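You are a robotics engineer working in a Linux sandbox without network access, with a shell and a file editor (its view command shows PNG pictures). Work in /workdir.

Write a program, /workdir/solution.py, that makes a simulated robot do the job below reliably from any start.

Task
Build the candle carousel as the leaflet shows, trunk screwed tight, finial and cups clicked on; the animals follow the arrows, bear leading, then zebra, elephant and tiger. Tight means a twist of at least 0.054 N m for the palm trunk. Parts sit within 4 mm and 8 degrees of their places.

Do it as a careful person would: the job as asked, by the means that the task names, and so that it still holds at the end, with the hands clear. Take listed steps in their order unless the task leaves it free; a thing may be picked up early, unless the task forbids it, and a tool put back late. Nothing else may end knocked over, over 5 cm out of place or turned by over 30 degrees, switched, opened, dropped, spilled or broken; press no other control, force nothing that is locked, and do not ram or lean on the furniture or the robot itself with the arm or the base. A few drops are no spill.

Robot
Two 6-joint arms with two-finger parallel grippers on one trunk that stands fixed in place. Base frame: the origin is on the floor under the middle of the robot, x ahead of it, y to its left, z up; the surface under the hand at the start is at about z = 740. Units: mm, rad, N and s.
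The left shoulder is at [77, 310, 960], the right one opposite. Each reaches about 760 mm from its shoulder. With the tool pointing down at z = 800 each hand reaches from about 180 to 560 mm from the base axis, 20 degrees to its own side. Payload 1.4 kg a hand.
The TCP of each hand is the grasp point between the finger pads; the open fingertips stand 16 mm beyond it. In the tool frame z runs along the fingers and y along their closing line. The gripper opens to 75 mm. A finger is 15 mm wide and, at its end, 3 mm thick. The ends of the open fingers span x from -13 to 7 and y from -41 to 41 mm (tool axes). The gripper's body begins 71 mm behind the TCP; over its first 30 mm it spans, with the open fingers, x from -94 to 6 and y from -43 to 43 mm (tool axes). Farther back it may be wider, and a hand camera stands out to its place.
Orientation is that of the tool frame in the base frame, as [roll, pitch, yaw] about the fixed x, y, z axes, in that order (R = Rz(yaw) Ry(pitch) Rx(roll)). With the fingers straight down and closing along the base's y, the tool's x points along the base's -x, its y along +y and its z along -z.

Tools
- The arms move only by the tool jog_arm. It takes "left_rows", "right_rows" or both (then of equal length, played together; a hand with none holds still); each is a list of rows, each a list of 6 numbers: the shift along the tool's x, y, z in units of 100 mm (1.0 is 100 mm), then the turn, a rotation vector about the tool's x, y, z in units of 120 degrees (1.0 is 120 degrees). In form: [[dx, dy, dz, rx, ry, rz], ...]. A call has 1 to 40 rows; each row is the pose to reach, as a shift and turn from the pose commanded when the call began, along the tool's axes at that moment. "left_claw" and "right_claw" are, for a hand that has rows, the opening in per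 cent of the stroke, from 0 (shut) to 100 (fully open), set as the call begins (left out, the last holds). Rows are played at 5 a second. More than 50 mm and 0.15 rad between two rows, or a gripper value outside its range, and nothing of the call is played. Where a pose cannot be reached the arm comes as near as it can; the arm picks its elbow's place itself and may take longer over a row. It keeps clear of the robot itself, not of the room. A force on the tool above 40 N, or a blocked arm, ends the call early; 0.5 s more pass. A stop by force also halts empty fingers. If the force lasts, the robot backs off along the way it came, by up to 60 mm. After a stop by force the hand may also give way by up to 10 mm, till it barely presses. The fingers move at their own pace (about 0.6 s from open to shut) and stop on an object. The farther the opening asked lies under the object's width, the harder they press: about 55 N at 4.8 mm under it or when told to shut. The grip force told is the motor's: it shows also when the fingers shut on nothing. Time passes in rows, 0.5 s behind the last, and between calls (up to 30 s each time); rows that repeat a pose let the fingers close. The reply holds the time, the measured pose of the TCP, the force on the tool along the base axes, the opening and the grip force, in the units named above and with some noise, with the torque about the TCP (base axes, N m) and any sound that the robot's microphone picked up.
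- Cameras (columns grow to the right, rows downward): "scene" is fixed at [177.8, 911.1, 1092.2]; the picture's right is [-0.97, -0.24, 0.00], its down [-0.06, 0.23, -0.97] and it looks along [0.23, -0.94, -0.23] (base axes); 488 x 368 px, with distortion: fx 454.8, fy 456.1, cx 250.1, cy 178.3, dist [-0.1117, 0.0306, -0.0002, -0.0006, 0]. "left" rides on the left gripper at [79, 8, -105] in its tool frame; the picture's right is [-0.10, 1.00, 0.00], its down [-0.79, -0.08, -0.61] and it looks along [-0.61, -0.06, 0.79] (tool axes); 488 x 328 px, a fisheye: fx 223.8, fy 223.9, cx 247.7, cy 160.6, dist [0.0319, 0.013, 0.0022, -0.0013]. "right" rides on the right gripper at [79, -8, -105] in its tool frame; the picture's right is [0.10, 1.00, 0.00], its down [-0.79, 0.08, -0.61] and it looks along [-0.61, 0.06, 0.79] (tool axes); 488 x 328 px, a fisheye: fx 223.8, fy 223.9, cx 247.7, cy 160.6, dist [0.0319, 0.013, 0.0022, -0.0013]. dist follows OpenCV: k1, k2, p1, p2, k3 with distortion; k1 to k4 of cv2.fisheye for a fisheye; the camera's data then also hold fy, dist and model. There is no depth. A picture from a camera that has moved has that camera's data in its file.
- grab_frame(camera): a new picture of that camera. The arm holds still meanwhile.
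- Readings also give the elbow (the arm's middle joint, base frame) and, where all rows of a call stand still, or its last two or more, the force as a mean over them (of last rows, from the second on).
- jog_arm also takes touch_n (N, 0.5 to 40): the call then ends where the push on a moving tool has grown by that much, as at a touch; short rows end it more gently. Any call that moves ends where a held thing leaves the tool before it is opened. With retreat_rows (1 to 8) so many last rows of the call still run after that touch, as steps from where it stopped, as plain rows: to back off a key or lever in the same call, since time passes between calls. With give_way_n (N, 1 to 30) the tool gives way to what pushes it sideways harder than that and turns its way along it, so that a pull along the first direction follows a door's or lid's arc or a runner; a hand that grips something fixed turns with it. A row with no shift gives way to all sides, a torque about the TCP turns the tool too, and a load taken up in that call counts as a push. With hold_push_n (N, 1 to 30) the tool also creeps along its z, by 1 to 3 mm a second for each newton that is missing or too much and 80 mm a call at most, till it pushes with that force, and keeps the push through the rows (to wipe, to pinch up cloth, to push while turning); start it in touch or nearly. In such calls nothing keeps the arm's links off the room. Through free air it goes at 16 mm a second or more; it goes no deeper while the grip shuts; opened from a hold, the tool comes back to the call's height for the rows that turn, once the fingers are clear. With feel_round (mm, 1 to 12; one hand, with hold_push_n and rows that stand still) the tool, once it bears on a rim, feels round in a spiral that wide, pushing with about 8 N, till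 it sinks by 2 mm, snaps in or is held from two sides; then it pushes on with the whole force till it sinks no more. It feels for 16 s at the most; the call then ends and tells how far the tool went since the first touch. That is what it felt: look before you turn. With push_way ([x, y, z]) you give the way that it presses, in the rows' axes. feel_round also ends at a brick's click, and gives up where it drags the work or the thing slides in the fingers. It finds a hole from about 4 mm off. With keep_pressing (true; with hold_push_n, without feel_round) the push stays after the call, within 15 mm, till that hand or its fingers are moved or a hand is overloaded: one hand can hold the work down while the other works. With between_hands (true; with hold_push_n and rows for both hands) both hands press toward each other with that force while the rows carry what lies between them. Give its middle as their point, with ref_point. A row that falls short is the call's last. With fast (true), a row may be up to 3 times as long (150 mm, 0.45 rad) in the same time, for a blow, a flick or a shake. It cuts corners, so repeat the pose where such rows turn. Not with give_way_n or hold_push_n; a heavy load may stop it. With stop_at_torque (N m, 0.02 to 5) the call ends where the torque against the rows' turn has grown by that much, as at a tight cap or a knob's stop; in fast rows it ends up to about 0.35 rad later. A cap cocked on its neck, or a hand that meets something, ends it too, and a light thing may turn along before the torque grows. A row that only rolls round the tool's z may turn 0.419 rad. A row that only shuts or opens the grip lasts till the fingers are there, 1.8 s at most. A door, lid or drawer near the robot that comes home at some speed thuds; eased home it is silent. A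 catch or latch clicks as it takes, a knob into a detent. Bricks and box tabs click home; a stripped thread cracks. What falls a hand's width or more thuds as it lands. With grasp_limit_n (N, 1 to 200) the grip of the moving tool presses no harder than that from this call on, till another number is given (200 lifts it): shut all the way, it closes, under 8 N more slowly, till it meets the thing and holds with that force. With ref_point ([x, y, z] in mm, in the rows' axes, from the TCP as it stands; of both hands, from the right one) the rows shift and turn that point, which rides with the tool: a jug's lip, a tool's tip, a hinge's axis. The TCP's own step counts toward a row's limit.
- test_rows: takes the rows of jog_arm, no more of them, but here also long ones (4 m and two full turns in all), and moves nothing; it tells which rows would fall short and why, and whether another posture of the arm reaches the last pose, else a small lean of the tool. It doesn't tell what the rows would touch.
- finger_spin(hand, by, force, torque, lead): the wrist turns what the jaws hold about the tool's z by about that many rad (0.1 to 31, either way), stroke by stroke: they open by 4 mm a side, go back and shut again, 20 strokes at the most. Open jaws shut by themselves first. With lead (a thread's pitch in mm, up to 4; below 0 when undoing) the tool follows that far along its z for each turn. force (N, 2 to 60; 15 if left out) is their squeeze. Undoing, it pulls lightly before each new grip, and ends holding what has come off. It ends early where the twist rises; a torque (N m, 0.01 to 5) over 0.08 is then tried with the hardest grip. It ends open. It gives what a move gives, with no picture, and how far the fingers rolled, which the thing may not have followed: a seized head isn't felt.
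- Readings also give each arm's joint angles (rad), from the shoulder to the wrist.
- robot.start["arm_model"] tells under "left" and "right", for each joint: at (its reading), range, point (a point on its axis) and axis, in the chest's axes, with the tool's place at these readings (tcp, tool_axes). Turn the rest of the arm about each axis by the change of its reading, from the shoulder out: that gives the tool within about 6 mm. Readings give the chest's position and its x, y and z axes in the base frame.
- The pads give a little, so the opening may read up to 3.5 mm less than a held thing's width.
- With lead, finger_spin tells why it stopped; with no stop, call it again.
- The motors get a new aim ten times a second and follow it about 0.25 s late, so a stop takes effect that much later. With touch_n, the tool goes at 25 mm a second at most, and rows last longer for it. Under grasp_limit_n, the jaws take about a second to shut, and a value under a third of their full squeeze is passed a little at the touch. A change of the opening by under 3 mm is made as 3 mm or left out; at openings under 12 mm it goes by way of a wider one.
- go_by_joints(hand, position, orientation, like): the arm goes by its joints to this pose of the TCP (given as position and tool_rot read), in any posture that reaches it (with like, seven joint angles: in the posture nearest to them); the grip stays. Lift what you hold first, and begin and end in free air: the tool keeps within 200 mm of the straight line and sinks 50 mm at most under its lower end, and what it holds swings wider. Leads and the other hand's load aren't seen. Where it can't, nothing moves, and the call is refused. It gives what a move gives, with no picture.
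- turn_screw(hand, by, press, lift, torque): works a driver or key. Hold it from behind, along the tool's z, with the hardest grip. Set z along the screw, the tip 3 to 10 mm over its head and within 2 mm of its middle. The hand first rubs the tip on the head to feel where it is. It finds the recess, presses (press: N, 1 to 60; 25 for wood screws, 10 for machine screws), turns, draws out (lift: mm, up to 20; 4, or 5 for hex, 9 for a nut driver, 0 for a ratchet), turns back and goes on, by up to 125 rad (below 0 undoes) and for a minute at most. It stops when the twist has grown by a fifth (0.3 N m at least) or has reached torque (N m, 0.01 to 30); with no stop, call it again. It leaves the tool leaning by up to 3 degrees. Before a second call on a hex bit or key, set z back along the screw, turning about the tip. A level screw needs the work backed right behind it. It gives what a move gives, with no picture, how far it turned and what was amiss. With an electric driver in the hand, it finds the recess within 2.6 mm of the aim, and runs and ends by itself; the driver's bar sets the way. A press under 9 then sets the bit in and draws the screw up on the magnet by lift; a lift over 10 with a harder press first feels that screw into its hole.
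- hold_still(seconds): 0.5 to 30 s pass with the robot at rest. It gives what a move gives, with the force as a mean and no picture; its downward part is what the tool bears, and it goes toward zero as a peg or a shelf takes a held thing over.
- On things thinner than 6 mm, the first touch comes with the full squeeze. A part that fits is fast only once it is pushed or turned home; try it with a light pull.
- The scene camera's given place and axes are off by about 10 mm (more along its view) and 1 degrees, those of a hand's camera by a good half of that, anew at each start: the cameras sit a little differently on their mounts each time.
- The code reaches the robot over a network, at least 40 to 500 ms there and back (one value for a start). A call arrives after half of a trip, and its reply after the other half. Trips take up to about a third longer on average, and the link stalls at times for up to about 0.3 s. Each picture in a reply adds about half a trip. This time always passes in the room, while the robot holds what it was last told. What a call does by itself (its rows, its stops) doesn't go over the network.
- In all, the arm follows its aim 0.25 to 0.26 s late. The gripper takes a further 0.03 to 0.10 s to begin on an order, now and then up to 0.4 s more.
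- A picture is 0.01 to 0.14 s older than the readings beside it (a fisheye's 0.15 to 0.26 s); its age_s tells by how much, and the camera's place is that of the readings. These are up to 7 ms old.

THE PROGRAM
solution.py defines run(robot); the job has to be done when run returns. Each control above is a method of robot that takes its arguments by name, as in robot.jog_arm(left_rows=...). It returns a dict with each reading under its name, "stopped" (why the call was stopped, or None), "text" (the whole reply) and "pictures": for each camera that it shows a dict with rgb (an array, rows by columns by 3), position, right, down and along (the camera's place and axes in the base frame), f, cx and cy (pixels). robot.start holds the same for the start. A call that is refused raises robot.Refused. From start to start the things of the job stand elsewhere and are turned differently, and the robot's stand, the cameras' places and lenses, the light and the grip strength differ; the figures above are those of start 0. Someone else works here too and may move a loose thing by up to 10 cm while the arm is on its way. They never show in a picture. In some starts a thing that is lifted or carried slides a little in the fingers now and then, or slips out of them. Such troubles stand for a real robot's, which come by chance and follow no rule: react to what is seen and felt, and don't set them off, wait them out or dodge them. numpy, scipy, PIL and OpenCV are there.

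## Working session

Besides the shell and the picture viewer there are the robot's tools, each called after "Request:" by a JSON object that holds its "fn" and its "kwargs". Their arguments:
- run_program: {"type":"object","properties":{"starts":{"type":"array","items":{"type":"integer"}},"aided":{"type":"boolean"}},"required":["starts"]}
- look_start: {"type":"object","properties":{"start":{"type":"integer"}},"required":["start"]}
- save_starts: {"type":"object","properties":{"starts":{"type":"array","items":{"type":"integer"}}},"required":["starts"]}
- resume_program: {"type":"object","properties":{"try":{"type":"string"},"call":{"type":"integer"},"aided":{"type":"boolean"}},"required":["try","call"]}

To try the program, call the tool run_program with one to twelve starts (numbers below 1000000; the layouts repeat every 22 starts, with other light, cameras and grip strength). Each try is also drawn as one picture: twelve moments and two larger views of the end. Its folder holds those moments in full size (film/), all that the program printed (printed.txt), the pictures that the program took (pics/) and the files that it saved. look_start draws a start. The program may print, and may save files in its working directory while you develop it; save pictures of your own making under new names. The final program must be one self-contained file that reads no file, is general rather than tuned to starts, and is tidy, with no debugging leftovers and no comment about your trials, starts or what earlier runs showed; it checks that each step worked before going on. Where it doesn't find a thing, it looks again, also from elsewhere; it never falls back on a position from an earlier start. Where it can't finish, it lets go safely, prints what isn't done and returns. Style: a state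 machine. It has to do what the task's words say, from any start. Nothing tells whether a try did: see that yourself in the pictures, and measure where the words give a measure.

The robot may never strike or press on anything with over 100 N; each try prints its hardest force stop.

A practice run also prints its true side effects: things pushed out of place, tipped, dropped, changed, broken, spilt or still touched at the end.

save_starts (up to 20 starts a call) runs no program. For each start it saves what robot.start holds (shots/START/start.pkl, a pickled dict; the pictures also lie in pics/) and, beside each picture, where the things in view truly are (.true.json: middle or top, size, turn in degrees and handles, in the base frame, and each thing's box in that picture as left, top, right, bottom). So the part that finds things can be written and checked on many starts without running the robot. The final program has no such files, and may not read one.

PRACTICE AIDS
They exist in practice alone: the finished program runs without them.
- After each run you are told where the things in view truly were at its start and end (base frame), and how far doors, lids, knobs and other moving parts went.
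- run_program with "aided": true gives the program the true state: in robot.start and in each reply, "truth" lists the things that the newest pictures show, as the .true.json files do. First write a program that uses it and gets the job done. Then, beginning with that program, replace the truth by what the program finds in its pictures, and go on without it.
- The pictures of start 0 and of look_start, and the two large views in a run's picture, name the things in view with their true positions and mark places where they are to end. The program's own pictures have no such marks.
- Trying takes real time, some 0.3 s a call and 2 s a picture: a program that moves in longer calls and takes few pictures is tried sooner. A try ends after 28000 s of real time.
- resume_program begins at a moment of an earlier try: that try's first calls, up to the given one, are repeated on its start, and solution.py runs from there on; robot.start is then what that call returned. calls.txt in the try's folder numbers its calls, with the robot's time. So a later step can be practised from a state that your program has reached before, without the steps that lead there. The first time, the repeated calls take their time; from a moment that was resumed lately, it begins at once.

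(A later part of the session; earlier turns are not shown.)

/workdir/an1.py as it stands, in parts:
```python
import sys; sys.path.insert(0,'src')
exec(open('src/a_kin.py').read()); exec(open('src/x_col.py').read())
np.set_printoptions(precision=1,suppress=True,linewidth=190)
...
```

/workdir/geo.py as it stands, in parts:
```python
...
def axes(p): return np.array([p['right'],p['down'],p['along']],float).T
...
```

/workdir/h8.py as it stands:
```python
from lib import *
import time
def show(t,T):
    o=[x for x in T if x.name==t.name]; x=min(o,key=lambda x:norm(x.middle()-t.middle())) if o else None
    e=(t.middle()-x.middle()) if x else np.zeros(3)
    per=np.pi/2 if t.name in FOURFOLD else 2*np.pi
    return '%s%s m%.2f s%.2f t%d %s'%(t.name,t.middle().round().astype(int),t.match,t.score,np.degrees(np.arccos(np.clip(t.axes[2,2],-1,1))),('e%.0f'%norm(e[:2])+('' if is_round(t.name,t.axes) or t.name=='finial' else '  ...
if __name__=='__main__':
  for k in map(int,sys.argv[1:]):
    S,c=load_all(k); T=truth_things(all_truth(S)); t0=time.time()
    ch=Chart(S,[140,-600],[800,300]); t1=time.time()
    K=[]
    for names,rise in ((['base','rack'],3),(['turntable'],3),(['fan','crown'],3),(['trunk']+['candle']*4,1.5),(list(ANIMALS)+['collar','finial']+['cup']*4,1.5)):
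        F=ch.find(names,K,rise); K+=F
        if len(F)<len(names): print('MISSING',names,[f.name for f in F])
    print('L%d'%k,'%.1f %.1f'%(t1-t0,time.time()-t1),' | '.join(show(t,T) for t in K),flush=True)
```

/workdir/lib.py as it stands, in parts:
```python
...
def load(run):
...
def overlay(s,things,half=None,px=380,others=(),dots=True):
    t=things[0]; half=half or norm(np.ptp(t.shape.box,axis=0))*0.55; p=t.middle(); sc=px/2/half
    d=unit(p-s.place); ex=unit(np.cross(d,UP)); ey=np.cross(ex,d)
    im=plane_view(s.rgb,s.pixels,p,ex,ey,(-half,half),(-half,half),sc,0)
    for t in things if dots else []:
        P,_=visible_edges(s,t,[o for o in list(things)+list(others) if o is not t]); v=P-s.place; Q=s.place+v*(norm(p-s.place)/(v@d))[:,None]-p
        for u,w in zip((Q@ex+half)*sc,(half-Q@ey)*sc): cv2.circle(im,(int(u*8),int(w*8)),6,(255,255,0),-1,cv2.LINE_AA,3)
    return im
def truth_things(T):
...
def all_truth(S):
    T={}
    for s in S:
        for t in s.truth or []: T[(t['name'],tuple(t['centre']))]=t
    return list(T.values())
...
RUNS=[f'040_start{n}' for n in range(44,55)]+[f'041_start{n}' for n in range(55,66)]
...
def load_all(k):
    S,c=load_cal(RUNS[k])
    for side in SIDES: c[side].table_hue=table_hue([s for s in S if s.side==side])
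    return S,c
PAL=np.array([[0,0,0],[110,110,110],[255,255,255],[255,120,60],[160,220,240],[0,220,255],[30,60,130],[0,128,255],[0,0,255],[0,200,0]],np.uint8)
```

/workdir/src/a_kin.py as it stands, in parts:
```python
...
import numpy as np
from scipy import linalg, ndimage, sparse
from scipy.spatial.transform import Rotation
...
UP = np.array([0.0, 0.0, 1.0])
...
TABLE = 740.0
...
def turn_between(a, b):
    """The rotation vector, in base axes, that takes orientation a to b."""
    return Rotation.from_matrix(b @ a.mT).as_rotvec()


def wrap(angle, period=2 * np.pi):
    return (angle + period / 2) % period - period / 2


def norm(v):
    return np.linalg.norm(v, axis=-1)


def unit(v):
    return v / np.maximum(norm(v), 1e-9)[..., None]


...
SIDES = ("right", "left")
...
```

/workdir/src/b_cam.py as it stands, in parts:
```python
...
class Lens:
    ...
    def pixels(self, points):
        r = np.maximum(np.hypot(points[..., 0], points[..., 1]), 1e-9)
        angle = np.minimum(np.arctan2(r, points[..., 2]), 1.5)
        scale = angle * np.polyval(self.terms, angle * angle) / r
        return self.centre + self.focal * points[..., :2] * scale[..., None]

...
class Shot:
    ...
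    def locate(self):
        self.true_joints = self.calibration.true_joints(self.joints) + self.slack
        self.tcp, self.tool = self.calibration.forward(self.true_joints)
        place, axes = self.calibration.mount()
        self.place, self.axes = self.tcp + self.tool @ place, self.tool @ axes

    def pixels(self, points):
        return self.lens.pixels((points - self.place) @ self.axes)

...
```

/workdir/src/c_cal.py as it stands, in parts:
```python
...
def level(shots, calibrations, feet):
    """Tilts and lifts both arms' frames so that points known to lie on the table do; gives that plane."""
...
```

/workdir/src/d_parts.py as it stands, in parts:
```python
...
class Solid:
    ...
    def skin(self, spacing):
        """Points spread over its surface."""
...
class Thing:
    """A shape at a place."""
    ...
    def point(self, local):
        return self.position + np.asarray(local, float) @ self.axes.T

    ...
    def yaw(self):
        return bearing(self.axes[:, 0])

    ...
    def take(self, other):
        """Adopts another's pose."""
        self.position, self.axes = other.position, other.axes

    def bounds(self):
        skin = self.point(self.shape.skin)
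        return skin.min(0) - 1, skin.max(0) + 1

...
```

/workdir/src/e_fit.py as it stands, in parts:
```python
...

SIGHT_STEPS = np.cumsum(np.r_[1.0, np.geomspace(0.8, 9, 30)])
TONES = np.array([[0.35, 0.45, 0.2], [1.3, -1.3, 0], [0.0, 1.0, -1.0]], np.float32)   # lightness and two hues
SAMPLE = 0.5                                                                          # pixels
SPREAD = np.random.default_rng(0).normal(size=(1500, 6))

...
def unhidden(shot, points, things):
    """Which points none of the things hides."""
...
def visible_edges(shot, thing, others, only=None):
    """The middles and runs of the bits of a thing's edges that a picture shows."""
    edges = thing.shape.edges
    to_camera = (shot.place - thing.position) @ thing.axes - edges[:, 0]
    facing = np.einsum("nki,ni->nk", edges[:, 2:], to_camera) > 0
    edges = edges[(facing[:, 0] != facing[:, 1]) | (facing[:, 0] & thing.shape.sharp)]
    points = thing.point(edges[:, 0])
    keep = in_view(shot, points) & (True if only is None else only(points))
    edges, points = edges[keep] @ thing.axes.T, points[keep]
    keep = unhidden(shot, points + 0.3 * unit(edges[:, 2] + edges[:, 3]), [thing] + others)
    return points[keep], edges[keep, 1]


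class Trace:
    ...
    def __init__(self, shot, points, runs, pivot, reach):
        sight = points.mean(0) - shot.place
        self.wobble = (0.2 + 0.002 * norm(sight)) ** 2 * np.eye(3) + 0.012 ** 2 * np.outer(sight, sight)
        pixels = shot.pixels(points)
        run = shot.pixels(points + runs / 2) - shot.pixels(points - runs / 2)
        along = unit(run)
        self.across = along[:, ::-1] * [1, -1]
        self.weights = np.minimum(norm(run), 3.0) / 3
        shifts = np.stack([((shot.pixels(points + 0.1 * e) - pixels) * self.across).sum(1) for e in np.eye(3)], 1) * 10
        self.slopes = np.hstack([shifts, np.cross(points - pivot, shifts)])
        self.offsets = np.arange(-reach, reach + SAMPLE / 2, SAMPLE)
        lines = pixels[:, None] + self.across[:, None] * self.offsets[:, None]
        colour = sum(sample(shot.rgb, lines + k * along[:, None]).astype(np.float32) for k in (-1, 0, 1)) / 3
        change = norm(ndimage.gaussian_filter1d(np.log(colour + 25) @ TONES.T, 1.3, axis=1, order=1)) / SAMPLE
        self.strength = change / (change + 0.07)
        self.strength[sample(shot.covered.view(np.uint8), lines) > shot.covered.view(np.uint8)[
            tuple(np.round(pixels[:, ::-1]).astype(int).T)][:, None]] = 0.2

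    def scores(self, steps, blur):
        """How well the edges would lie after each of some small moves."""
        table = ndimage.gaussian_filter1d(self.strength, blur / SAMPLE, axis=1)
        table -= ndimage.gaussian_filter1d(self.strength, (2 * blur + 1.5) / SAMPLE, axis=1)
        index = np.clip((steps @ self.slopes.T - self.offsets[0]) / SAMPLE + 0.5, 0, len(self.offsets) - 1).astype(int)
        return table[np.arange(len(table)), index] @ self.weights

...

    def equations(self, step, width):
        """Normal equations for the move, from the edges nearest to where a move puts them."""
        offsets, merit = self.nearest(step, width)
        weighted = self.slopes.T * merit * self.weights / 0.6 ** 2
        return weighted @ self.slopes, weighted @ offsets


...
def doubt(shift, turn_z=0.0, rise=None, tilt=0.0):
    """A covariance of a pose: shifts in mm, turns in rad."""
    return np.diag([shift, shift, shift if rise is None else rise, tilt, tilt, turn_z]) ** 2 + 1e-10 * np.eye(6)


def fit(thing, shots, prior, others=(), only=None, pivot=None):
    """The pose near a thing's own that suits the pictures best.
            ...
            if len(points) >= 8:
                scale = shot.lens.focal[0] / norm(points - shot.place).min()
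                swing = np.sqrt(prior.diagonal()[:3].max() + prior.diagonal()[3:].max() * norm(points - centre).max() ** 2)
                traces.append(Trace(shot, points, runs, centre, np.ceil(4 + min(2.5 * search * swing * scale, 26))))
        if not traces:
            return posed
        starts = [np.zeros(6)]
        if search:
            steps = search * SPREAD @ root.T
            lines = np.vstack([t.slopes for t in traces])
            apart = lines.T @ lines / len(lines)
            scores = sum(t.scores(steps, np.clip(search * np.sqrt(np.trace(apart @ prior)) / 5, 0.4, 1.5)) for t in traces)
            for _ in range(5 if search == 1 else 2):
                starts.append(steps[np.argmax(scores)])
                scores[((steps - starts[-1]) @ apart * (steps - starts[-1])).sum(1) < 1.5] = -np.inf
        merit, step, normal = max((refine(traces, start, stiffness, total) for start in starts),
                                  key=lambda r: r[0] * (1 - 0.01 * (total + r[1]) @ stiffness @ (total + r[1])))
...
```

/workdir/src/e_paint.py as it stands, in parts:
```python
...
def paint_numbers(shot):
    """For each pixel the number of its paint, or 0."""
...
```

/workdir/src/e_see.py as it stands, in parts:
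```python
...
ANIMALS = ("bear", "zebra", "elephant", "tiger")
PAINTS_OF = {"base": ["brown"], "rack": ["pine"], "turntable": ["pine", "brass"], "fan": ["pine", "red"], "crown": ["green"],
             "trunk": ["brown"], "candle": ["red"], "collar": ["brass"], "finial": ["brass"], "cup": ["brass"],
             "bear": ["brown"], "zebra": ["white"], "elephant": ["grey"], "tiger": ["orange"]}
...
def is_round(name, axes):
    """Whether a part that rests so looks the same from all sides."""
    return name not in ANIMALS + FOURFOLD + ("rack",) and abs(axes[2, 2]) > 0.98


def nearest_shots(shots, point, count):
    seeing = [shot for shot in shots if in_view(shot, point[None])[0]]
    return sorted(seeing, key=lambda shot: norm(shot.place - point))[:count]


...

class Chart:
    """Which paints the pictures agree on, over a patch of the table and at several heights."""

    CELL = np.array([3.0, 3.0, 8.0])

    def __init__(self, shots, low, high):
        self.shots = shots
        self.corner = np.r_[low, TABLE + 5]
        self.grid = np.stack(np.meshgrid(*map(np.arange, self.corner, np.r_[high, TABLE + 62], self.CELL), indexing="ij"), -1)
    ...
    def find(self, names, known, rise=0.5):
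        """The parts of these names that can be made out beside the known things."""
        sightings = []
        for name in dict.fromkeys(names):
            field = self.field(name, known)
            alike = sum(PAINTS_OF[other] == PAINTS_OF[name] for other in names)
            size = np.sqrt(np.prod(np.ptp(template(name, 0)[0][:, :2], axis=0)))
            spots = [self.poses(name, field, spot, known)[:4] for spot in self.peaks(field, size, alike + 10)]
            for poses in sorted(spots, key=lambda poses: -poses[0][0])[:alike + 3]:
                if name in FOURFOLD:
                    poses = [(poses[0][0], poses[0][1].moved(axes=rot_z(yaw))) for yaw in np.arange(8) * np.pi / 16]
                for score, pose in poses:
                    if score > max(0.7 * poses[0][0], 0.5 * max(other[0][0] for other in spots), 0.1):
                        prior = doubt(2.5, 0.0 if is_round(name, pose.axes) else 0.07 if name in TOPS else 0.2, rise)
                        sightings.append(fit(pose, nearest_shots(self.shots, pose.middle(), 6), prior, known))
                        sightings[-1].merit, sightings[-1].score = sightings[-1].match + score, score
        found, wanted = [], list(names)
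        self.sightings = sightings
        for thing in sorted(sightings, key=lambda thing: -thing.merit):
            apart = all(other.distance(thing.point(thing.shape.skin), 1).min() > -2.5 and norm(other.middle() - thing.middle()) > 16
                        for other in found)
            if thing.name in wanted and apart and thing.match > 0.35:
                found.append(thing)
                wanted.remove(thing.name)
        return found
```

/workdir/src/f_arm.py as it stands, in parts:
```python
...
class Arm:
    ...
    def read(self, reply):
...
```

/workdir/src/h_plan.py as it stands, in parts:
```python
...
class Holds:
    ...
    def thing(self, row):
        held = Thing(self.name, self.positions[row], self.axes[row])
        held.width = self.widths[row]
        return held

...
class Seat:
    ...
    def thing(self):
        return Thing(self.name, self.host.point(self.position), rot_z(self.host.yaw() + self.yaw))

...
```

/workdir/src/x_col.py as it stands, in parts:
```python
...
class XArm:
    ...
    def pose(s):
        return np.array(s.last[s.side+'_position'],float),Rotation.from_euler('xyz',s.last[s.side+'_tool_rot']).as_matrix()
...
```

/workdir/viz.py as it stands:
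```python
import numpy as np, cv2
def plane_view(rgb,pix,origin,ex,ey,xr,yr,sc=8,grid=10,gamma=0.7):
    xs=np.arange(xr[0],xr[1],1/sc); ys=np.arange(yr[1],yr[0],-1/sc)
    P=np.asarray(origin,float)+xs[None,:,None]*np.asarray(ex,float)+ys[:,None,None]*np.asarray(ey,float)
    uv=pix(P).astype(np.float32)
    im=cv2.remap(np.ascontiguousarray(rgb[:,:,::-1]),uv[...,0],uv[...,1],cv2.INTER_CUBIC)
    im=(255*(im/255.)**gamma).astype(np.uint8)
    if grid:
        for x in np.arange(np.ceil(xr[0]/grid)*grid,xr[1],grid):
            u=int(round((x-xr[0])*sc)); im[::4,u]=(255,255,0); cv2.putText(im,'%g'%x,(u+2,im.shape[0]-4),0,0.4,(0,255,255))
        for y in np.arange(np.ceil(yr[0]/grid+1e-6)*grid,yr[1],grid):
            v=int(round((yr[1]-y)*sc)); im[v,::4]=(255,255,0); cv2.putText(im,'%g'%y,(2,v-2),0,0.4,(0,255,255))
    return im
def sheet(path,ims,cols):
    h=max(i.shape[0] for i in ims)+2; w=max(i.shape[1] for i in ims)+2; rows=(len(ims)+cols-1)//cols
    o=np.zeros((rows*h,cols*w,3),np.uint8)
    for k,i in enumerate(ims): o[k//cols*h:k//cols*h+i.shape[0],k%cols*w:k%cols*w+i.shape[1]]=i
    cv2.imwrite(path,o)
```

```bash
cd /workdir && python3 - <<'E'
s=open('src/e_fit.py').read()
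s=s.replace('''    edges, points = edges[keep] @ thing.axes.T, points[keep]
    keep = unhidden(shot, points + 0.3 * unit(edges[:, 2] + edges[:, 3]), [thing] + others)
    return points[keep], edges[keep, 1]
''','''    stride = keep.sum() // 260 + 1
    edges, points = edges[keep][::stride] @ thing.axes.T, points[keep][::stride]
    keep = unhidden(shot, points + 0.3 * unit(edges[:, 2] + edges[:, 3]), [thing] + others)
    return points[keep], stride * edges[keep, 1]
''')
s=s.replace('''            tuple(np.round(pixels[:, ::-1]).astype(int).T)][:, None]] = 0.2
''','''            tuple(np.round(pixels[:, ::-1]).astype(int).T)][:, None]] = 0.2
        middle = self.strength[:, 1:-1]
        rise, fall = middle - self.strength[:, :-2], middle - self.strength[:, 2:]
        clarity = ((rise > 0) & (fall >= 0)) * np.clip(middle - 0.15, 0, 0.45) / 0.45
        peaks = np.arange(len(middle))[:, None], np.argsort(-clarity, axis=1)[:, :int(reach / 3) + 2]
        self.clarity, rise, fall = clarity[peaks], rise[peaks], fall[peaks]
        self.places = self.offsets[peaks[1] + 1] + SAMPLE / 2 * np.clip((rise - fall) / np.maximum(rise + fall, 1e-6), -1, 1)
''')
i=s.index('        index = np.clip((steps @'); j=s.index('    def equations')
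s=s[:i]+'''        rows = np.arange(len(table))[::2]
        index = (steps @ self.slopes[rows].T / SAMPLE).astype(np.float32) + np.float32(len(self.offsets) / 2)
        return table.take(index.clip(0, len(self.offsets) - 1).astype(np.int32) + rows * len(self.offsets)) @ self.weights[rows]

    def nearest(self, step, width):
        """For each line the offset of the edge nearest to where a move puts it, and how clear that edge is."""
        merit = self.clarity * np.exp(-0.5 * ((self.places - (self.slopes @ step)[:, None]) / width) ** 2)
        best = np.arange(len(merit)), merit.argmax(1)
        return self.places[best], merit[best]

'''+s[j:]
s=s.replace("steps = search * SPREAD @ root.T","steps = search * SPREAD[:int(search * len(SPREAD))] @ root.T")
s=s.replace("size=(1500, 6)","size=(1200, 6)")
s=s.replace("SIGHT_STEPS = np.cumsum(np.r_[1.0, np.geomspace(0.8, 9, 30)])","SIGHT_STEPS = np.cumsum(np.r_[1.0, np.geomspace(0.9, 11, 24)])")
open('src/e_fit.py','w').write(s)
s=open('src/a_kin.py').read()
s=s.replace("return np.linalg.norm(v, axis=-1)","return np.sqrt(np.einsum(\"...i,...i\", v, v))")
open('src/a_kin.py','w').write(s)
s=open('src/d_parts.py').read()
s=s.replace('''        skin = self.point(self.shape.skin)
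        return skin.min(0) - 1, skin.max(0) + 1''','''        skin = self.axes @ self.shape.skin.T
        return self.position + skin.min(1) - 1, self.position + skin.max(1) + 1''')
open('src/d_parts.py','w').write(s)
E
python3 -m cProfile -s tottime h8.py 6 2>&1 | cut -c1-1150 | sed -n 1,22p
```

```text
L6 1.4 12.8 base[ 482 -114  768] m0.84 s0.90 t0 e1 y0 | rack[483  87 747] m0.82 s0.79 t0 e1 y-0 | turntable[ 568 -316  761] m0.89 s0.81 t0 e2 y-0 | fan[ 422 -355  753] m0.89 s0.56 t0 e1 | crown[ 308 -166  750] m0.77 s0.47 t0 e1 | candle[481 112 776] m0.78 s0.59 t0 e1 | candle[430 112 776] m0.75 s0.62 t0 e2 | trunk[587  63 812] m0.82 s0.54 t0 e2 | candle[380 111 776] m0.79 s0.56 t0 e1 | candle[531 113 776] m0.80 s0.54 t0 e1 | collar[348 -45 746] m0.89 s0.73 t0 e1 | finial[553  50 767] m0.76 s0.78 t84 e1 | tiger[500 194 757] m0.74 s0.71 t0 e2 y1 | elephant[296 -67 760] m0.72 s0.71 t0 e2 y-1 | cup[621 -26 753] m0.76 s0.60 t0 e353 | cup[269  14 754] m0.75 s0.60 t0 e2 | cup[629 -97 753] m0.75 s0.59 t0 e375 | bear[308  77 756] m0.76 s0.54 t0 e2 y1 | cup[662 153 753] m0.68 s0.51 t0 e415 | zebra[ 295 -419  763] m0.74 s0.44 t0 e2 y-0
         5079663 function calls (5063455 primitive calls) in 15.004 seconds

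   Ordered by: internal time

   ncalls  tottime  percall  cumtime  percall filename:lineno(function)
      133    1.489    0.011    2.330    0.018 <string>:904(poses)
   176384    1.379    0.000    1.379    0.000 {method 'reduce' of 'numpy.ufunc' objects}
     7140    0.960    0.000    0.960    0.000 {built-in method scipy.ndimage._nd_image.correlate1d}
     2988    0.736    0.000    2.985    0.001 <string>:658(__init__)
    56305    0.663    0.000    0.680    0.000 _methods.py:98(_clip)
    26460    0.652    0.000    1.009    0.000 <string>:155(pixels)
    39840    0.504    0.000    0.607    0.000 <string>:690(nearest)
        1    0.481    0.481    1.376    1.376 <string>:807(votes)
   101107    0.475    0.000    0.475    0.000 {built-in method numpy._core._multiarray_umath.c_einsum}
     7411    0.465    0.000    1.492    0.000 <string>:592(distance)
     8114    0.423    0.000    0.776    0.000 <string>:463(distance)
     2988    0.365    0.000    3.409    0.001 <string>:628(unhidden)
     2988    0.334    0.000    4.266    0.001 <string>:641(visible_edges)
    11980    0.309    0.000    0.309    0.000 {remap}
    26462    0.274    0.000    0.353    0.000 _polynomial_impl.py:711(polyval)
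     1992    0.264    0.000    0.658    0.000 <string>:682(scores)
```

```bash
cd /workdir && cat >> src/e_see.py <<'E'


def refit_all(things, shots, rise):
    for thing in things:
        prior = doubt(2, 0.0 if is_round(thing.name, thing.axes) else 0.05, rise)
        thing.take(fit(thing, nearest_shots(shots, thing.middle(), 8), prior, [t for t in things if t is not thing]))


def level_by(things, shots, calibrations):
    """Levels the arms' frames by where things were found to rest, and sets those on their floors."""
    floors = np.array([thing.floor for thing in things])
    feet = np.array([[*thing.middle()[:2], thing.bounds()[0][2] + 1] for thing in things])
    level(shots, calibrations, feet - np.outer(floors - TABLE, UP))
    for thing in things:
        thing.position = thing.position + (thing.floor - thing.bounds()[0][2] - 1) * UP
    refit_all(things, shots, 0.3)
E
python3 - <<'E'
s=open('/workdir/src/e_see.py').read()
s=s.replace("sightings[-1].merit, sightings[-1].score = sightings[-1].match + score, score","sightings[-1].merit, sightings[-1].score = sightings[-1].match + 0.4 * score, score\n                        sightings[-1].floor = pose.bounds()[0][2] + 1")
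open('/workdir/src/e_see.py','w').write(s)
E
cat > h9.py <<'E'
from lib import *
from h8 import show
import time
for k in map(int,sys.argv[1:]):
    S,c=load_all(k); T=truth_things(all_truth(S)); t0=time.time(); C=[c['right'],c['left']]
    ch=Chart(S,[140,-600],[800,300]); K=[]
    for names in (['base','rack'],['turntable'],['fan','crown']): K+=ch.find(names,K,3)
    level_by(K,S,C); ch=Chart(S,[140,-600],[800,300])
    K+=ch.find(['trunk']+['candle']*4,K)
    F=ch.find(list(ANIMALS)+['collar','finial']+['cup']*4,K); K+=F
    out=[]
    for f in F:
        riv=[x for x in ch.sightings if norm(x.middle()-f.middle())<20 and (x.name!=f.name or abs(x.axes[2]@f.axes[2])<0.9 or x.axes[2,2]*f.axes[2,2]<-0.5 or (not is_round(f.name,f.axes) and norm(turn_between(x.axes,f.axes))>1))]
        r=max(riv,key=lambda x:x.merit) if riv else None
        far=[x.merit for x in ch.sightings if x.name==f.name and all(norm(x.middle()-g.middle())>20 for g in F)]
        e=min([norm((x.middle()-f.middle())[:2]) for x in T if x.name==f.name]+[99]); x=[x for x in T if x.name==f.name]
        bad=(f.name!='cup' and e>7) or (f.name in ANIMALS and abs(wrap(f.yaw()-x[0].yaw()))>0.15) or (f.name!='finial' and f.axes[2,2]<0.98)
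        out.append('%s%s %.2f/%s%.2f/%.2f'%('***' if bad else '',f.name[:3],f.merit,r.name[:3] if r else '',r.merit if r else 0,max(far+[0])))
    refit_all(K,S,2.5); z=np.array([t.bounds()[0][2]+1-t.floor for t in K]); level_by(K,S,C)
    E=np.array([(t.middle()-x.middle())[:2] for t in K for x in T if x.name==t.name and norm(x.middle()-t.middle())<10])
    print('L%d'%k,len(K),len(E),'%.0fs'%(time.time()-t0),'z %.1f %.1f'%(z.mean(),z.std()),E.mean(0).round(1),E.std(0).round(1),' '.join(out),flush=True)
    pickle.dump(([{k:v for k,v in vars(t).items() if k!='shape'} for t in K],[x.values for x in C]),open(f'runs/{RUNS[k]}/found.pkl','wb'))
E
(python3 h9.py 0 2 4 6 8 10 12 14 16 18 20 > h1a.txt 2>&1 &) ; python3 h9.py 1 3 5 7 9 11 13 15 17 19 21 > h1b.txt 2>&1; sleep 15; cat h1a.txt h1b.txt
```

```text
L0 20 17 34s z -0.2 1.4 [-3.7  0.5] [0.7 0.4] col 1.17/fin0.77/0.36 fin 0.99/col0.88/0.49 ele 0.99/ele0.83/0.54 tig 0.95/tig0.82/0.00 bea 0.93/bea0.81/0.60 zeb 0.92/zeb0.62/0.44 cup 0.90/col0.88/0.40 cup 0.88/fin0.81/0.40 cup 0.87/fin0.85/0.40 cup 0.86/cup0.86/0.40
L2 20 17 35s z -0.1 1.4 [-1.  -0.4] [0.6 0.6] col 1.12/col0.90/0.40 fin 1.03/col0.82/0.51 tig 1.02/tig0.90/0.00 ele 1.01/ele0.84/0.40 bea 0.98/bea0.83/0.52 cup 0.96/fin0.89/0.42 cup 0.96/fin0.85/0.42 zeb 0.94/zeb0.66/0.47 cup 0.91/fin0.85/0.42 cup 0.88/fin0.89/0.42
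L4 20 17 34s z -0.9 1.5 [-4.1  0.7] [0.9 0.3] col 1.06/col0.85/0.00 fin 0.99/fin0.84/0.55 ele 0.94/ele0.80/0.34 tig 0.93/tig0.85/0.00 bea 0.91/bea0.77/0.53 zeb 0.90/zeb0.63/0.41 cup 0.88/fin0.87/0.42 cup 0.83/col0.82/0.42 cup 0.80/fin0.85/0.42 ***cup 0.70/fin0.84/0.42
L6 20 17 36s z -0.0 0.9 [-0.9  0.5] [0.8 0.6] col 1.20/col0.88/0.45 fin 1.04/fin0.90/0.51 tig 1.03/tig0.90/0.00 ele 1.02/ele0.92/0.38 cup 1.01/fin0.90/0.42 cup 1.01/fin0.93/0.42 bea 1.01/bea0.83/0.59 cup 0.98/fin0.92/0.42 zeb 0.91/zeb0.64/0.57 cup 0.90/fin0.81/0.42
L8 20 17 35s z -0.6 1.3 [-0.4 -0.3] [1.6 1. ] col 1.15/col0.91/0.00 ele 1.00/ele0.81/0.36 fin 0.97/col1.02/0.56 bea 0.95/bea0.81/0.50 tig 0.94/tig0.85/0.00 cup 0.93/fin0.89/0.46 zeb 0.92/zeb0.72/0.48 cup 0.92/fin0.84/0.46 cup 0.85/fin0.85/0.46 cup 0.75/fin0.84/0.46
L10 20 18 36s z -0.2 1.1 [0.2 0.7] [0.6 0.5] col 1.15/fin1.04/0.00 fin 1.05/col0.92/0.47 tig 1.01/tig0.90/0.00 zeb 0.98/zeb0.73/0.53 ele 0.97/ele0.77/0.40 bea 0.96/bea0.86/0.56 cup 0.93/fin0.89/0.41 cup 0.92/fin0.90/0.41 cup 0.92/fin0.86/0.41 cup 0.91/fin0.83/0.41
L12 20 20 34s z -0.9 1.7 [-0.9  0.5] [0.8 0.7] col 1.07/fin0.96/0.00 tig 0.98/tig0.87/0.00 fin 0.97/col0.91/0.50 ele 0.96/ele0.87/0.30 zeb 0.92/zeb0.78/0.44 bea 0.91/bea0.79/0.53 cup 0.86/fin0.83/0.42 cup 0.81/col0.77/0.42 cup 0.81/fin0.81/0.42 cup 0.75/fin0.80/0.42
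L14 20 15 36s z -0.5 1.3 [-3.   1.5] [0.6 0.7] col 1.05/col0.83/0.00 ele 1.01/ele0.88/0.23 tig 0.97/tig0.86/0.00 cup 0.92/fin0.89/0.41 bea 0.91/bea0.82/0.57 ***fin 0.91/col0.90/0.52 cup 0.90/col0.87/0.41 cup 0.86/fin0.91/0.41 zeb 0.78/zeb0.74/0.46 ***cup 0.62/fin0.90/0.41
L16 20 17 33s z -0.5 1.2 [-0.4 -0.7] [0.9 0.6] col 1.04/col1.03/0.36 tig 1.01/tig0.90/0.00 fin 0.94/fin0.86/0.49 cup 0.93/fin0.89/0.41 ele 0.93/ele0.81/0.31 cup 0.92/fin0.88/0.41 cup 0.89/fin0.84/0.41 cup 0.89/fin0.89/0.41 zeb 0.86/zeb0.56/0.47 bea 0.85/bea0.70/0.55
L18 20 17 33s z -0.3 1.2 [-1.4 -0.6] [0.7 0.7] col 1.14/col0.90/0.42 tig 1.02/tig0.95/0.00 fin 0.99/col0.87/0.51 zeb 0.98/zeb0.74/0.56 bea 0.95/bea0.81/0.60 ele 0.95/ele0.81/0.24 cup 0.95/fin0.90/0.40 cup 0.91/fin0.88/0.40 cup 0.89/col0.87/0.40 ***cup 0.69/fin0.79/0.40
L20 20 17 32s z -0.1 1.1 [-1.6  2.3] [0.5 0.7] col 1.22/col0.93/0.00 ele 1.04/ele0.86/0.26 tig 1.03/tig0.91/0.00 cup 1.00/cup0.90/0.42 fin 1.00/fin0.91/0.51 bea 0.98/bea0.85/0.54 cup 0.98/fin0.87/0.42 cup 0.97/fin0.88/0.42 cup 0.96/fin0.89/0.42 zeb 0.94/zeb0.62/0.47
L1 20 17 36s z -0.5 1.3 [-2.3  0.8] [1.  0.3] col 1.13/col0.91/0.38 fin 1.06/col0.87/0.53 ele 0.94/ele0.79/0.30 bea 0.91/bea0.79/0.67 zeb 0.88/zeb0.54/0.44 tig 0.88/tig0.77/0.00 cup 0.86/fin0.77/0.42 cup 0.86/fin0.84/0.42 cup 0.84/col0.86/0.42 cup 0.84/fin0.80/0.42
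L3 20 17 35s z -0.4 1.3 [-2.6  0.8] [0.5 0.6] col 1.12/fin1.01/0.44 bea 0.97/bea0.84/0.70 fin 0.95/col0.81/0.51 zeb 0.95/zeb0.72/0.44 tig 0.93/tig0.84/0.00 ele 0.92/ele0.85/0.24 cup 0.92/col0.87/0.44 cup 0.87/fin0.86/0.44 cup 0.86/fin0.87/0.44 ***cup 0.70/fin0.79/0.44
L5 20 18 33s z 0.1 1.3 [-2.7  0.5] [0.9 0.5] col 1.13/col0.96/0.40 ***cup 1.00/cup0.86/0.42 tig 0.99/tig0.90/0.00 ele 0.99/ele0.87/0.29 zeb 0.96/zeb0.70/0.44 fin 0.95/col0.84/0.53 cup 0.95/fin0.88/0.42 bea 0.93/bea0.77/0.53 cup 0.91/fin0.88/0.42 cup 0.91/fin0.83/0.42
L7 20 17 36s z -0.7 1.4 [-1.8  0. ] [0.7 0.5] col 1.07/col0.86/0.48 ele 0.96/ele0.80/0.37 fin 0.96/fin0.88/0.51 bea 0.92/bea0.82/0.51 cup 0.90/fin0.84/0.45 tig 0.90/tig0.82/0.00 zeb 0.89/zeb0.59/0.48 cup 0.88/col0.86/0.45 cup 0.84/fin0.82/0.45 cup 0.80/fin0.81/0.45
L9 20 17 35s z -0.3 1.3 [-1.8 -0.1] [0.6 0.6] fin 1.06/fin0.86/0.54 zeb 1.02/zeb0.70/0.43 tig 0.99/tig0.95/0.00 bea 0.99/bea0.82/0.65 col 0.99/col0.89/0.47 ele 0.97/ele0.89/0.28 cup 0.95/fin0.89/0.44 cup 0.93/fin0.93/0.44 cup 0.91/fin0.88/0.44 cup 0.87/fin0.86/0.44
L11 20 18 34s z -0.2 1.2 [-1.3 -0.4] [0.8 0.4] fin 1.07/col0.90/0.50 col 1.04/fin0.73/0.52 cup 1.03/fin0.91/0.40 ele 1.02/ele0.88/0.61 tig 1.00/tig0.89/0.00 cup 1.00/fin0.92/0.40 bea 0.99/bea0.85/0.54 cup 0.96/fin0.85/0.40 cup 0.96/col0.83/0.40 zeb 0.96/zeb0.63/0.47
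L13 20 19 35s z -0.9 1.4 [-2.3  0.8] [0.5 0.8] col 1.11/col0.91/0.45 zeb 1.03/zeb0.74/0.52 fin 0.98/fin0.80/0.51 bea 0.96/bea0.84/0.60 tig 0.96/tig0.89/0.00 ele 0.95/ele0.71/0.39 cup 0.93/fin0.90/0.41 cup 0.92/fin0.92/0.41 cup 0.85/fin0.79/0.41 cup 0.85/fin0.84/0.41
L15 20 17 35s z -0.0 1.2 [-2.6 -0.1] [0.5 0.5] col 1.17/col1.00/0.42 tig 1.04/tig0.97/0.00 fin 1.00/col0.82/0.57 cup 0.98/fin0.86/0.45 ele 0.98/ele0.87/0.40 zeb 0.98/zeb0.71/0.46 cup 0.97/cup0.90/0.45 cup 0.95/fin0.83/0.45 bea 0.93/bea0.77/0.53 cup 0.87/fin0.83/0.45
L17 20 16 33s z -0.4 1.4 [-1.5 -0.2] [1.3 0.5] fin 0.96/fin0.92/0.53 ele 0.91/ele0.78/0.36 tig 0.90/tig0.81/0.00 cup 0.90/fin0.84/0.46 zeb 0.90/zeb0.68/0.42 cup 0.88/fin0.85/0.46 bea 0.87/bea0.75/0.49 ***col 0.86/fin0.87/0.42 cup 0.85/col0.84/0.46 cup 0.53/fin0.79/0.46
L19 20 17 34s z -0.6 1.4 [-3.   0.6] [0.7 0.7] col 1.12/fin0.73/0.37 cup 0.96/col0.92/0.42 tig 0.95/tig0.87/0.00 ele 0.94/ele0.78/0.36 fin 0.94/fin0.88/0.56 bea 0.87/bea0.78/0.57 zeb 0.85/zeb0.59/0.47 cup 0.85/col0.83/0.42 cup 0.78/col0.79/0.42 cup 0.77/fin0.85/0.42
L21 20 17 32s z -0.7 1.3 [-1.7  0. ] [1.4 0.7] col 1.15/col0.93/0.00 tig 0.99/tig0.91/0.00 zeb 0.95/zeb0.75/0.49 ***fin 0.94/fin0.89/0.52 ele 0.93/ele0.78/0.00 cup 0.93/cup0.91/0.42 bea 0.88/bea0.74/0.52 cup 0.88/fin0.86/0.42 cup 0.77/fin0.81/0.42 ***cup 0.70/fin0.79/0.42
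```

```bash
cd /workdir && python3 - <<'E'
s=open('/workdir/src/e_see.py').read()
s=s.replace('''class Chart:''','''def overlap(thing, shots):
    """How well a thing's outline and the patch of its paint cover each other in some pictures, from 0 to 1."""
    shares = []
    for shot in shots:
        corners = shot.pixels(thing.point(thing.shape.skin))
        outline = cv2.fillConvexPoly(np.zeros(shot.rgb.shape[:2], np.uint8), np.int32(16 * cv2.convexHull(np.float32(corners))), 1, shift=4)
        around = cv2.distanceTransform(1 - outline, cv2.DIST_L2, 3) < 0.4 * np.sqrt(outline.sum())
        painted = np.isin(paint_numbers(shot)[around & ~shot.covered], [PAINT_NUMBER[paint] for paint in PAINTS_OF[thing.name]])
        inside = outline[around & ~shot.covered] > 0
        shares.append((painted & inside).sum() / max((painted | inside).sum(), 1))
    return np.median(shares) if shares else 0.0


class Chart:''')
i=s.index('                        sightings.append(fit('); j=s.index('def refit_all')
s=s[:i]+'''                        shots = nearest_shots(self.shots, pose.middle(), 6)
                        seen = fit(pose, shots, prior, known)
                        seen.floor = pose.bounds()[0][2] + 1
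                        seen.score = overlap(seen, shots)
                        seen.merit = seen.match + seen.score - 0.1 * (pose.axes[2, 2] < 0.98 and name != "finial")
                        sightings.append(seen)
        self.sightings = sightings
        return assign(names, [seen for seen in sightings if seen.match > 0.4])


def assign(names, sightings):
    """The best choice of one sighting for each name, no two of them at one place."""
    places = []
    for seen in sorted(sightings, key=lambda seen: -seen.merit):
        place = next((p for p in places if norm((p[0].middle() - seen.middle())[:2]) < 17), None)
        if place is None:
            places.append(place := [])
        place.append(seen)
    table = [[next((seen for seen in place if seen.name == name), None) for place in places] for name in names]
    gains = np.array([[max(seen.merit - 0.7, 0) if seen else 0 for seen in row] for row in table])
    return [table[i][j] for i, j in zip(*optimize.linear_sum_assignment(gains, maximize=True)) if gains[i, j] > 0]


'''+s[j:]
open('/workdir/src/e_see.py','w').write(s)
E
sed -i 's/from scipy import linalg, ndimage, sparse/from scipy import linalg, ndimage, optimize, sparse/' src/a_kin.py
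sed -i "s/out.append('%s%s %.2f\/%s%.2f\/%.2f'%('\*\*\*' if bad else '',f.name\[:3\],f.merit,/out.append('%s%s %d+%d\/%s%.2f\/%.1f'%('***' if bad else '',f.name[0]+f.name[1],f.match*100,f.score*100,/" h9.py
sed -i "s/'z %.1f %.1f'%(z.mean(),z.std()),E.mean(0).round(1),E.std(0).round(1),//" h9.py
(python3 h9.py 0 4 8 14 18 > h1a.txt 2>&1 &) ; python3 h9.py 3 5 17 19 21 > h1b.txt 2>&1; sleep 5; cat h1a.txt h1b.txt
```

```text
L0 20 17 35s be 68+57/bea1.12/0.8 ze 68+40/zeb0.80/0.8 el 67+57/ele1.05/0.7 ti 66+47/tig1.02/0.0 co 84+66/fin1.11/0.0 fi 73+69/fin1.29/0.7 cu 65+67/fin1.21/0.6 cu 63+67/fin1.30/0.6 cu 59+71/fin1.22/0.6 cu 63+67/fin1.22/0.6
L4 20 17 34s be 66+56/bea1.11/0.6 ze 65+40/zeb0.79/0.8 el 67+54/ele1.07/0.5 ti 63+52/tig1.08/0.0 co 75+65/col1.23/0.6 fi 73+65/col1.23/0.8 cu 62+67/fin1.29/0.6 cu 58+66/fin1.23/0.6 cu 57+66/fin1.23/0.6 ***cu 43+66/fin1.29/0.6
L8 20 17 35s be 69+61/bea1.14/0.7 ze 70+29/zeb0.90/0.6 el 76+53/ele1.07/0.5 ti 65+47/tig1.07/0.0 co 83+69/col1.33/0.0 fi 68+59/col1.33/0.8 cu 71+65/fin1.31/0.7 cu 67+65/fin1.26/0.7 cu 63+66/fin1.31/0.7 cu 52+63/fin1.29/0.7
L14 20 17 36s be 65+60/bea1.17/0.7 ze 62+40/zeb0.84/0.8 el 69+56/ele1.15/0.1 ti 69+52/tig1.11/0.0 co 75+63/col1.21/0.0 fi 66+57/fin1.18/0.8 cu 63+73/fin1.30/0.7 cu 67+62/fin1.33/0.7 cu 61+62/fin1.29/0.7 ***cu 55+65/fin1.35/0.7
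L18 20 17 35s be 72+59/bea1.16/0.7 ze 73+53/zeb0.97/0.8 el 64+58/ele1.08/0.3 ti 72+52/tig1.17/0.0 co 83+68/col1.27/0.7 fi 71+63/fin1.18/0.8 cu 70+63/fin1.36/0.6 cu 65+67/fin1.25/0.6 cu 65+64/fin1.25/0.6 ***cu 47+63/fin1.22/0.6
L3 20 17 37s be 72+55/bea1.14/0.9 ze 70+47/zeb0.89/0.7 el 64+51/ele1.14/0.2 ti 64+53/tig1.08/0.0 co 80+69/fin1.52/0.7 fi 70+62/fin1.17/0.8 cu 65+65/fin1.24/0.7 cu 61+68/fin1.24/0.7 cu 61+67/fin1.27/0.7 ***cu 51+57/fin1.27/0.7
L5 20 18 34s be 66+53/bea1.07/0.6 ze 70+41/zeb0.85/0.8 el 69+54/ele1.13/0.4 ti 71+49/tig1.12/0.0 co 81+65/col1.33/0.6 fi 66+69/fin1.18/0.8 cu 68+67/fin1.28/0.6 cu 68+65/fin1.36/0.6 ***cu 77+64/fin1.19/0.6 cu 66+65/fin1.24/0.6
L17 20 17 35s be 62+53/bea1.02/0.6 ze 62+45/zeb0.93/0.6 el 62+64/ele1.12/0.5 ti 64+48/tig1.04/0.0 co 51+45/fin1.05/0.6 fi 70+65/fin1.35/0.8 cu 66+63/fin1.23/0.7 cu 62+64/fin1.26/0.7 cu 54+72/fin1.30/0.7 cu 61+66/col1.23/0.7
L19 20 17 34s be 61+55/bea1.09/0.6 ze 60+46/zeb0.90/0.8 el 65+55/ele1.10/0.6 ti 68+51/tig1.11/0.0 co 80+67/fin1.09/0.6 fi 69+53/fin1.21/0.8 cu 68+68/fin1.32/0.6 cu 59+70/fin1.25/0.6 cu 54+64/fin1.18/0.6 cu 58+62/fin1.34/0.6
L21 20 17 34s be 64+51/bea1.05/0.6 ze 67+45/zeb0.92/0.8 el 62+56/ele1.07/0.0 ti 70+48/tig1.10/0.0 co 82+67/col1.36/0.0 fi 70+65/fin1.25/0.8 cu 64+76/cup1.34/0.7 cu 62+69/fin1.27/0.7 cu 54+61/fin1.25/0.7 ***cu 50+58/fin1.28/0.7
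```

```bash
cd /workdir && cat >> lib.py <<'E'
def load_found(k):
    S,c=load_all(k); K,V=pickle.load(open(f'/workdir/runs/{RUNS[k]}/found.pkl','rb'))
    for s,v in zip(SIDES,V): c[s].values=v
    for s in S: s.locate()
    o=[]
    for d in K: t=Thing(d['name'],d['position']); vars(t).update(d); o.append(t)
    return S,c,o
E
cat > h10.py <<'E'
from lib import *
import copy
ims=[]
for k,sel in ((4,'bad'),(18,'bad'),(5,'bad'),(17,'collar'),(0,'cup'),(0,'finial')):
    S,c,K=load_found(k)
    t=[t for t in K if (t.name=='cup' and t.axes[2,2]<0.98 if sel=='bad' else t.name==sel)][0]; print(k,t.name,t.middle(),t.axes[2,2],t.floor)
    for s in nearest_shots(S,t.middle(),4):
        ims.append(overlay(s,[t],28,200)); q=copy.copy(s); q.rgb=PAL[paint_numbers(s)][:,:,::-1]; ims.append(overlay(q,[t],28,200))
sheet('v/a.png',ims,8)
E
python3 h10.py
```

```text
4 cup [702.13 191.53 752.62] -0.30901700875530086 740.0
18 cup [585.64 126.98 753.47] 0.3907311245911126 740.0
5 cup [430.56  15.12 753.46] 0.39073113354343697 740.0
17 collar [ 677.22 -416.5   747.79] 1.0 740.0
0 cup [572.74 191.14 754.91] 0.9999999999999996 740.0
0 finial [609.27 -92.42 750.26] 0.08715577079571196 740.0
```

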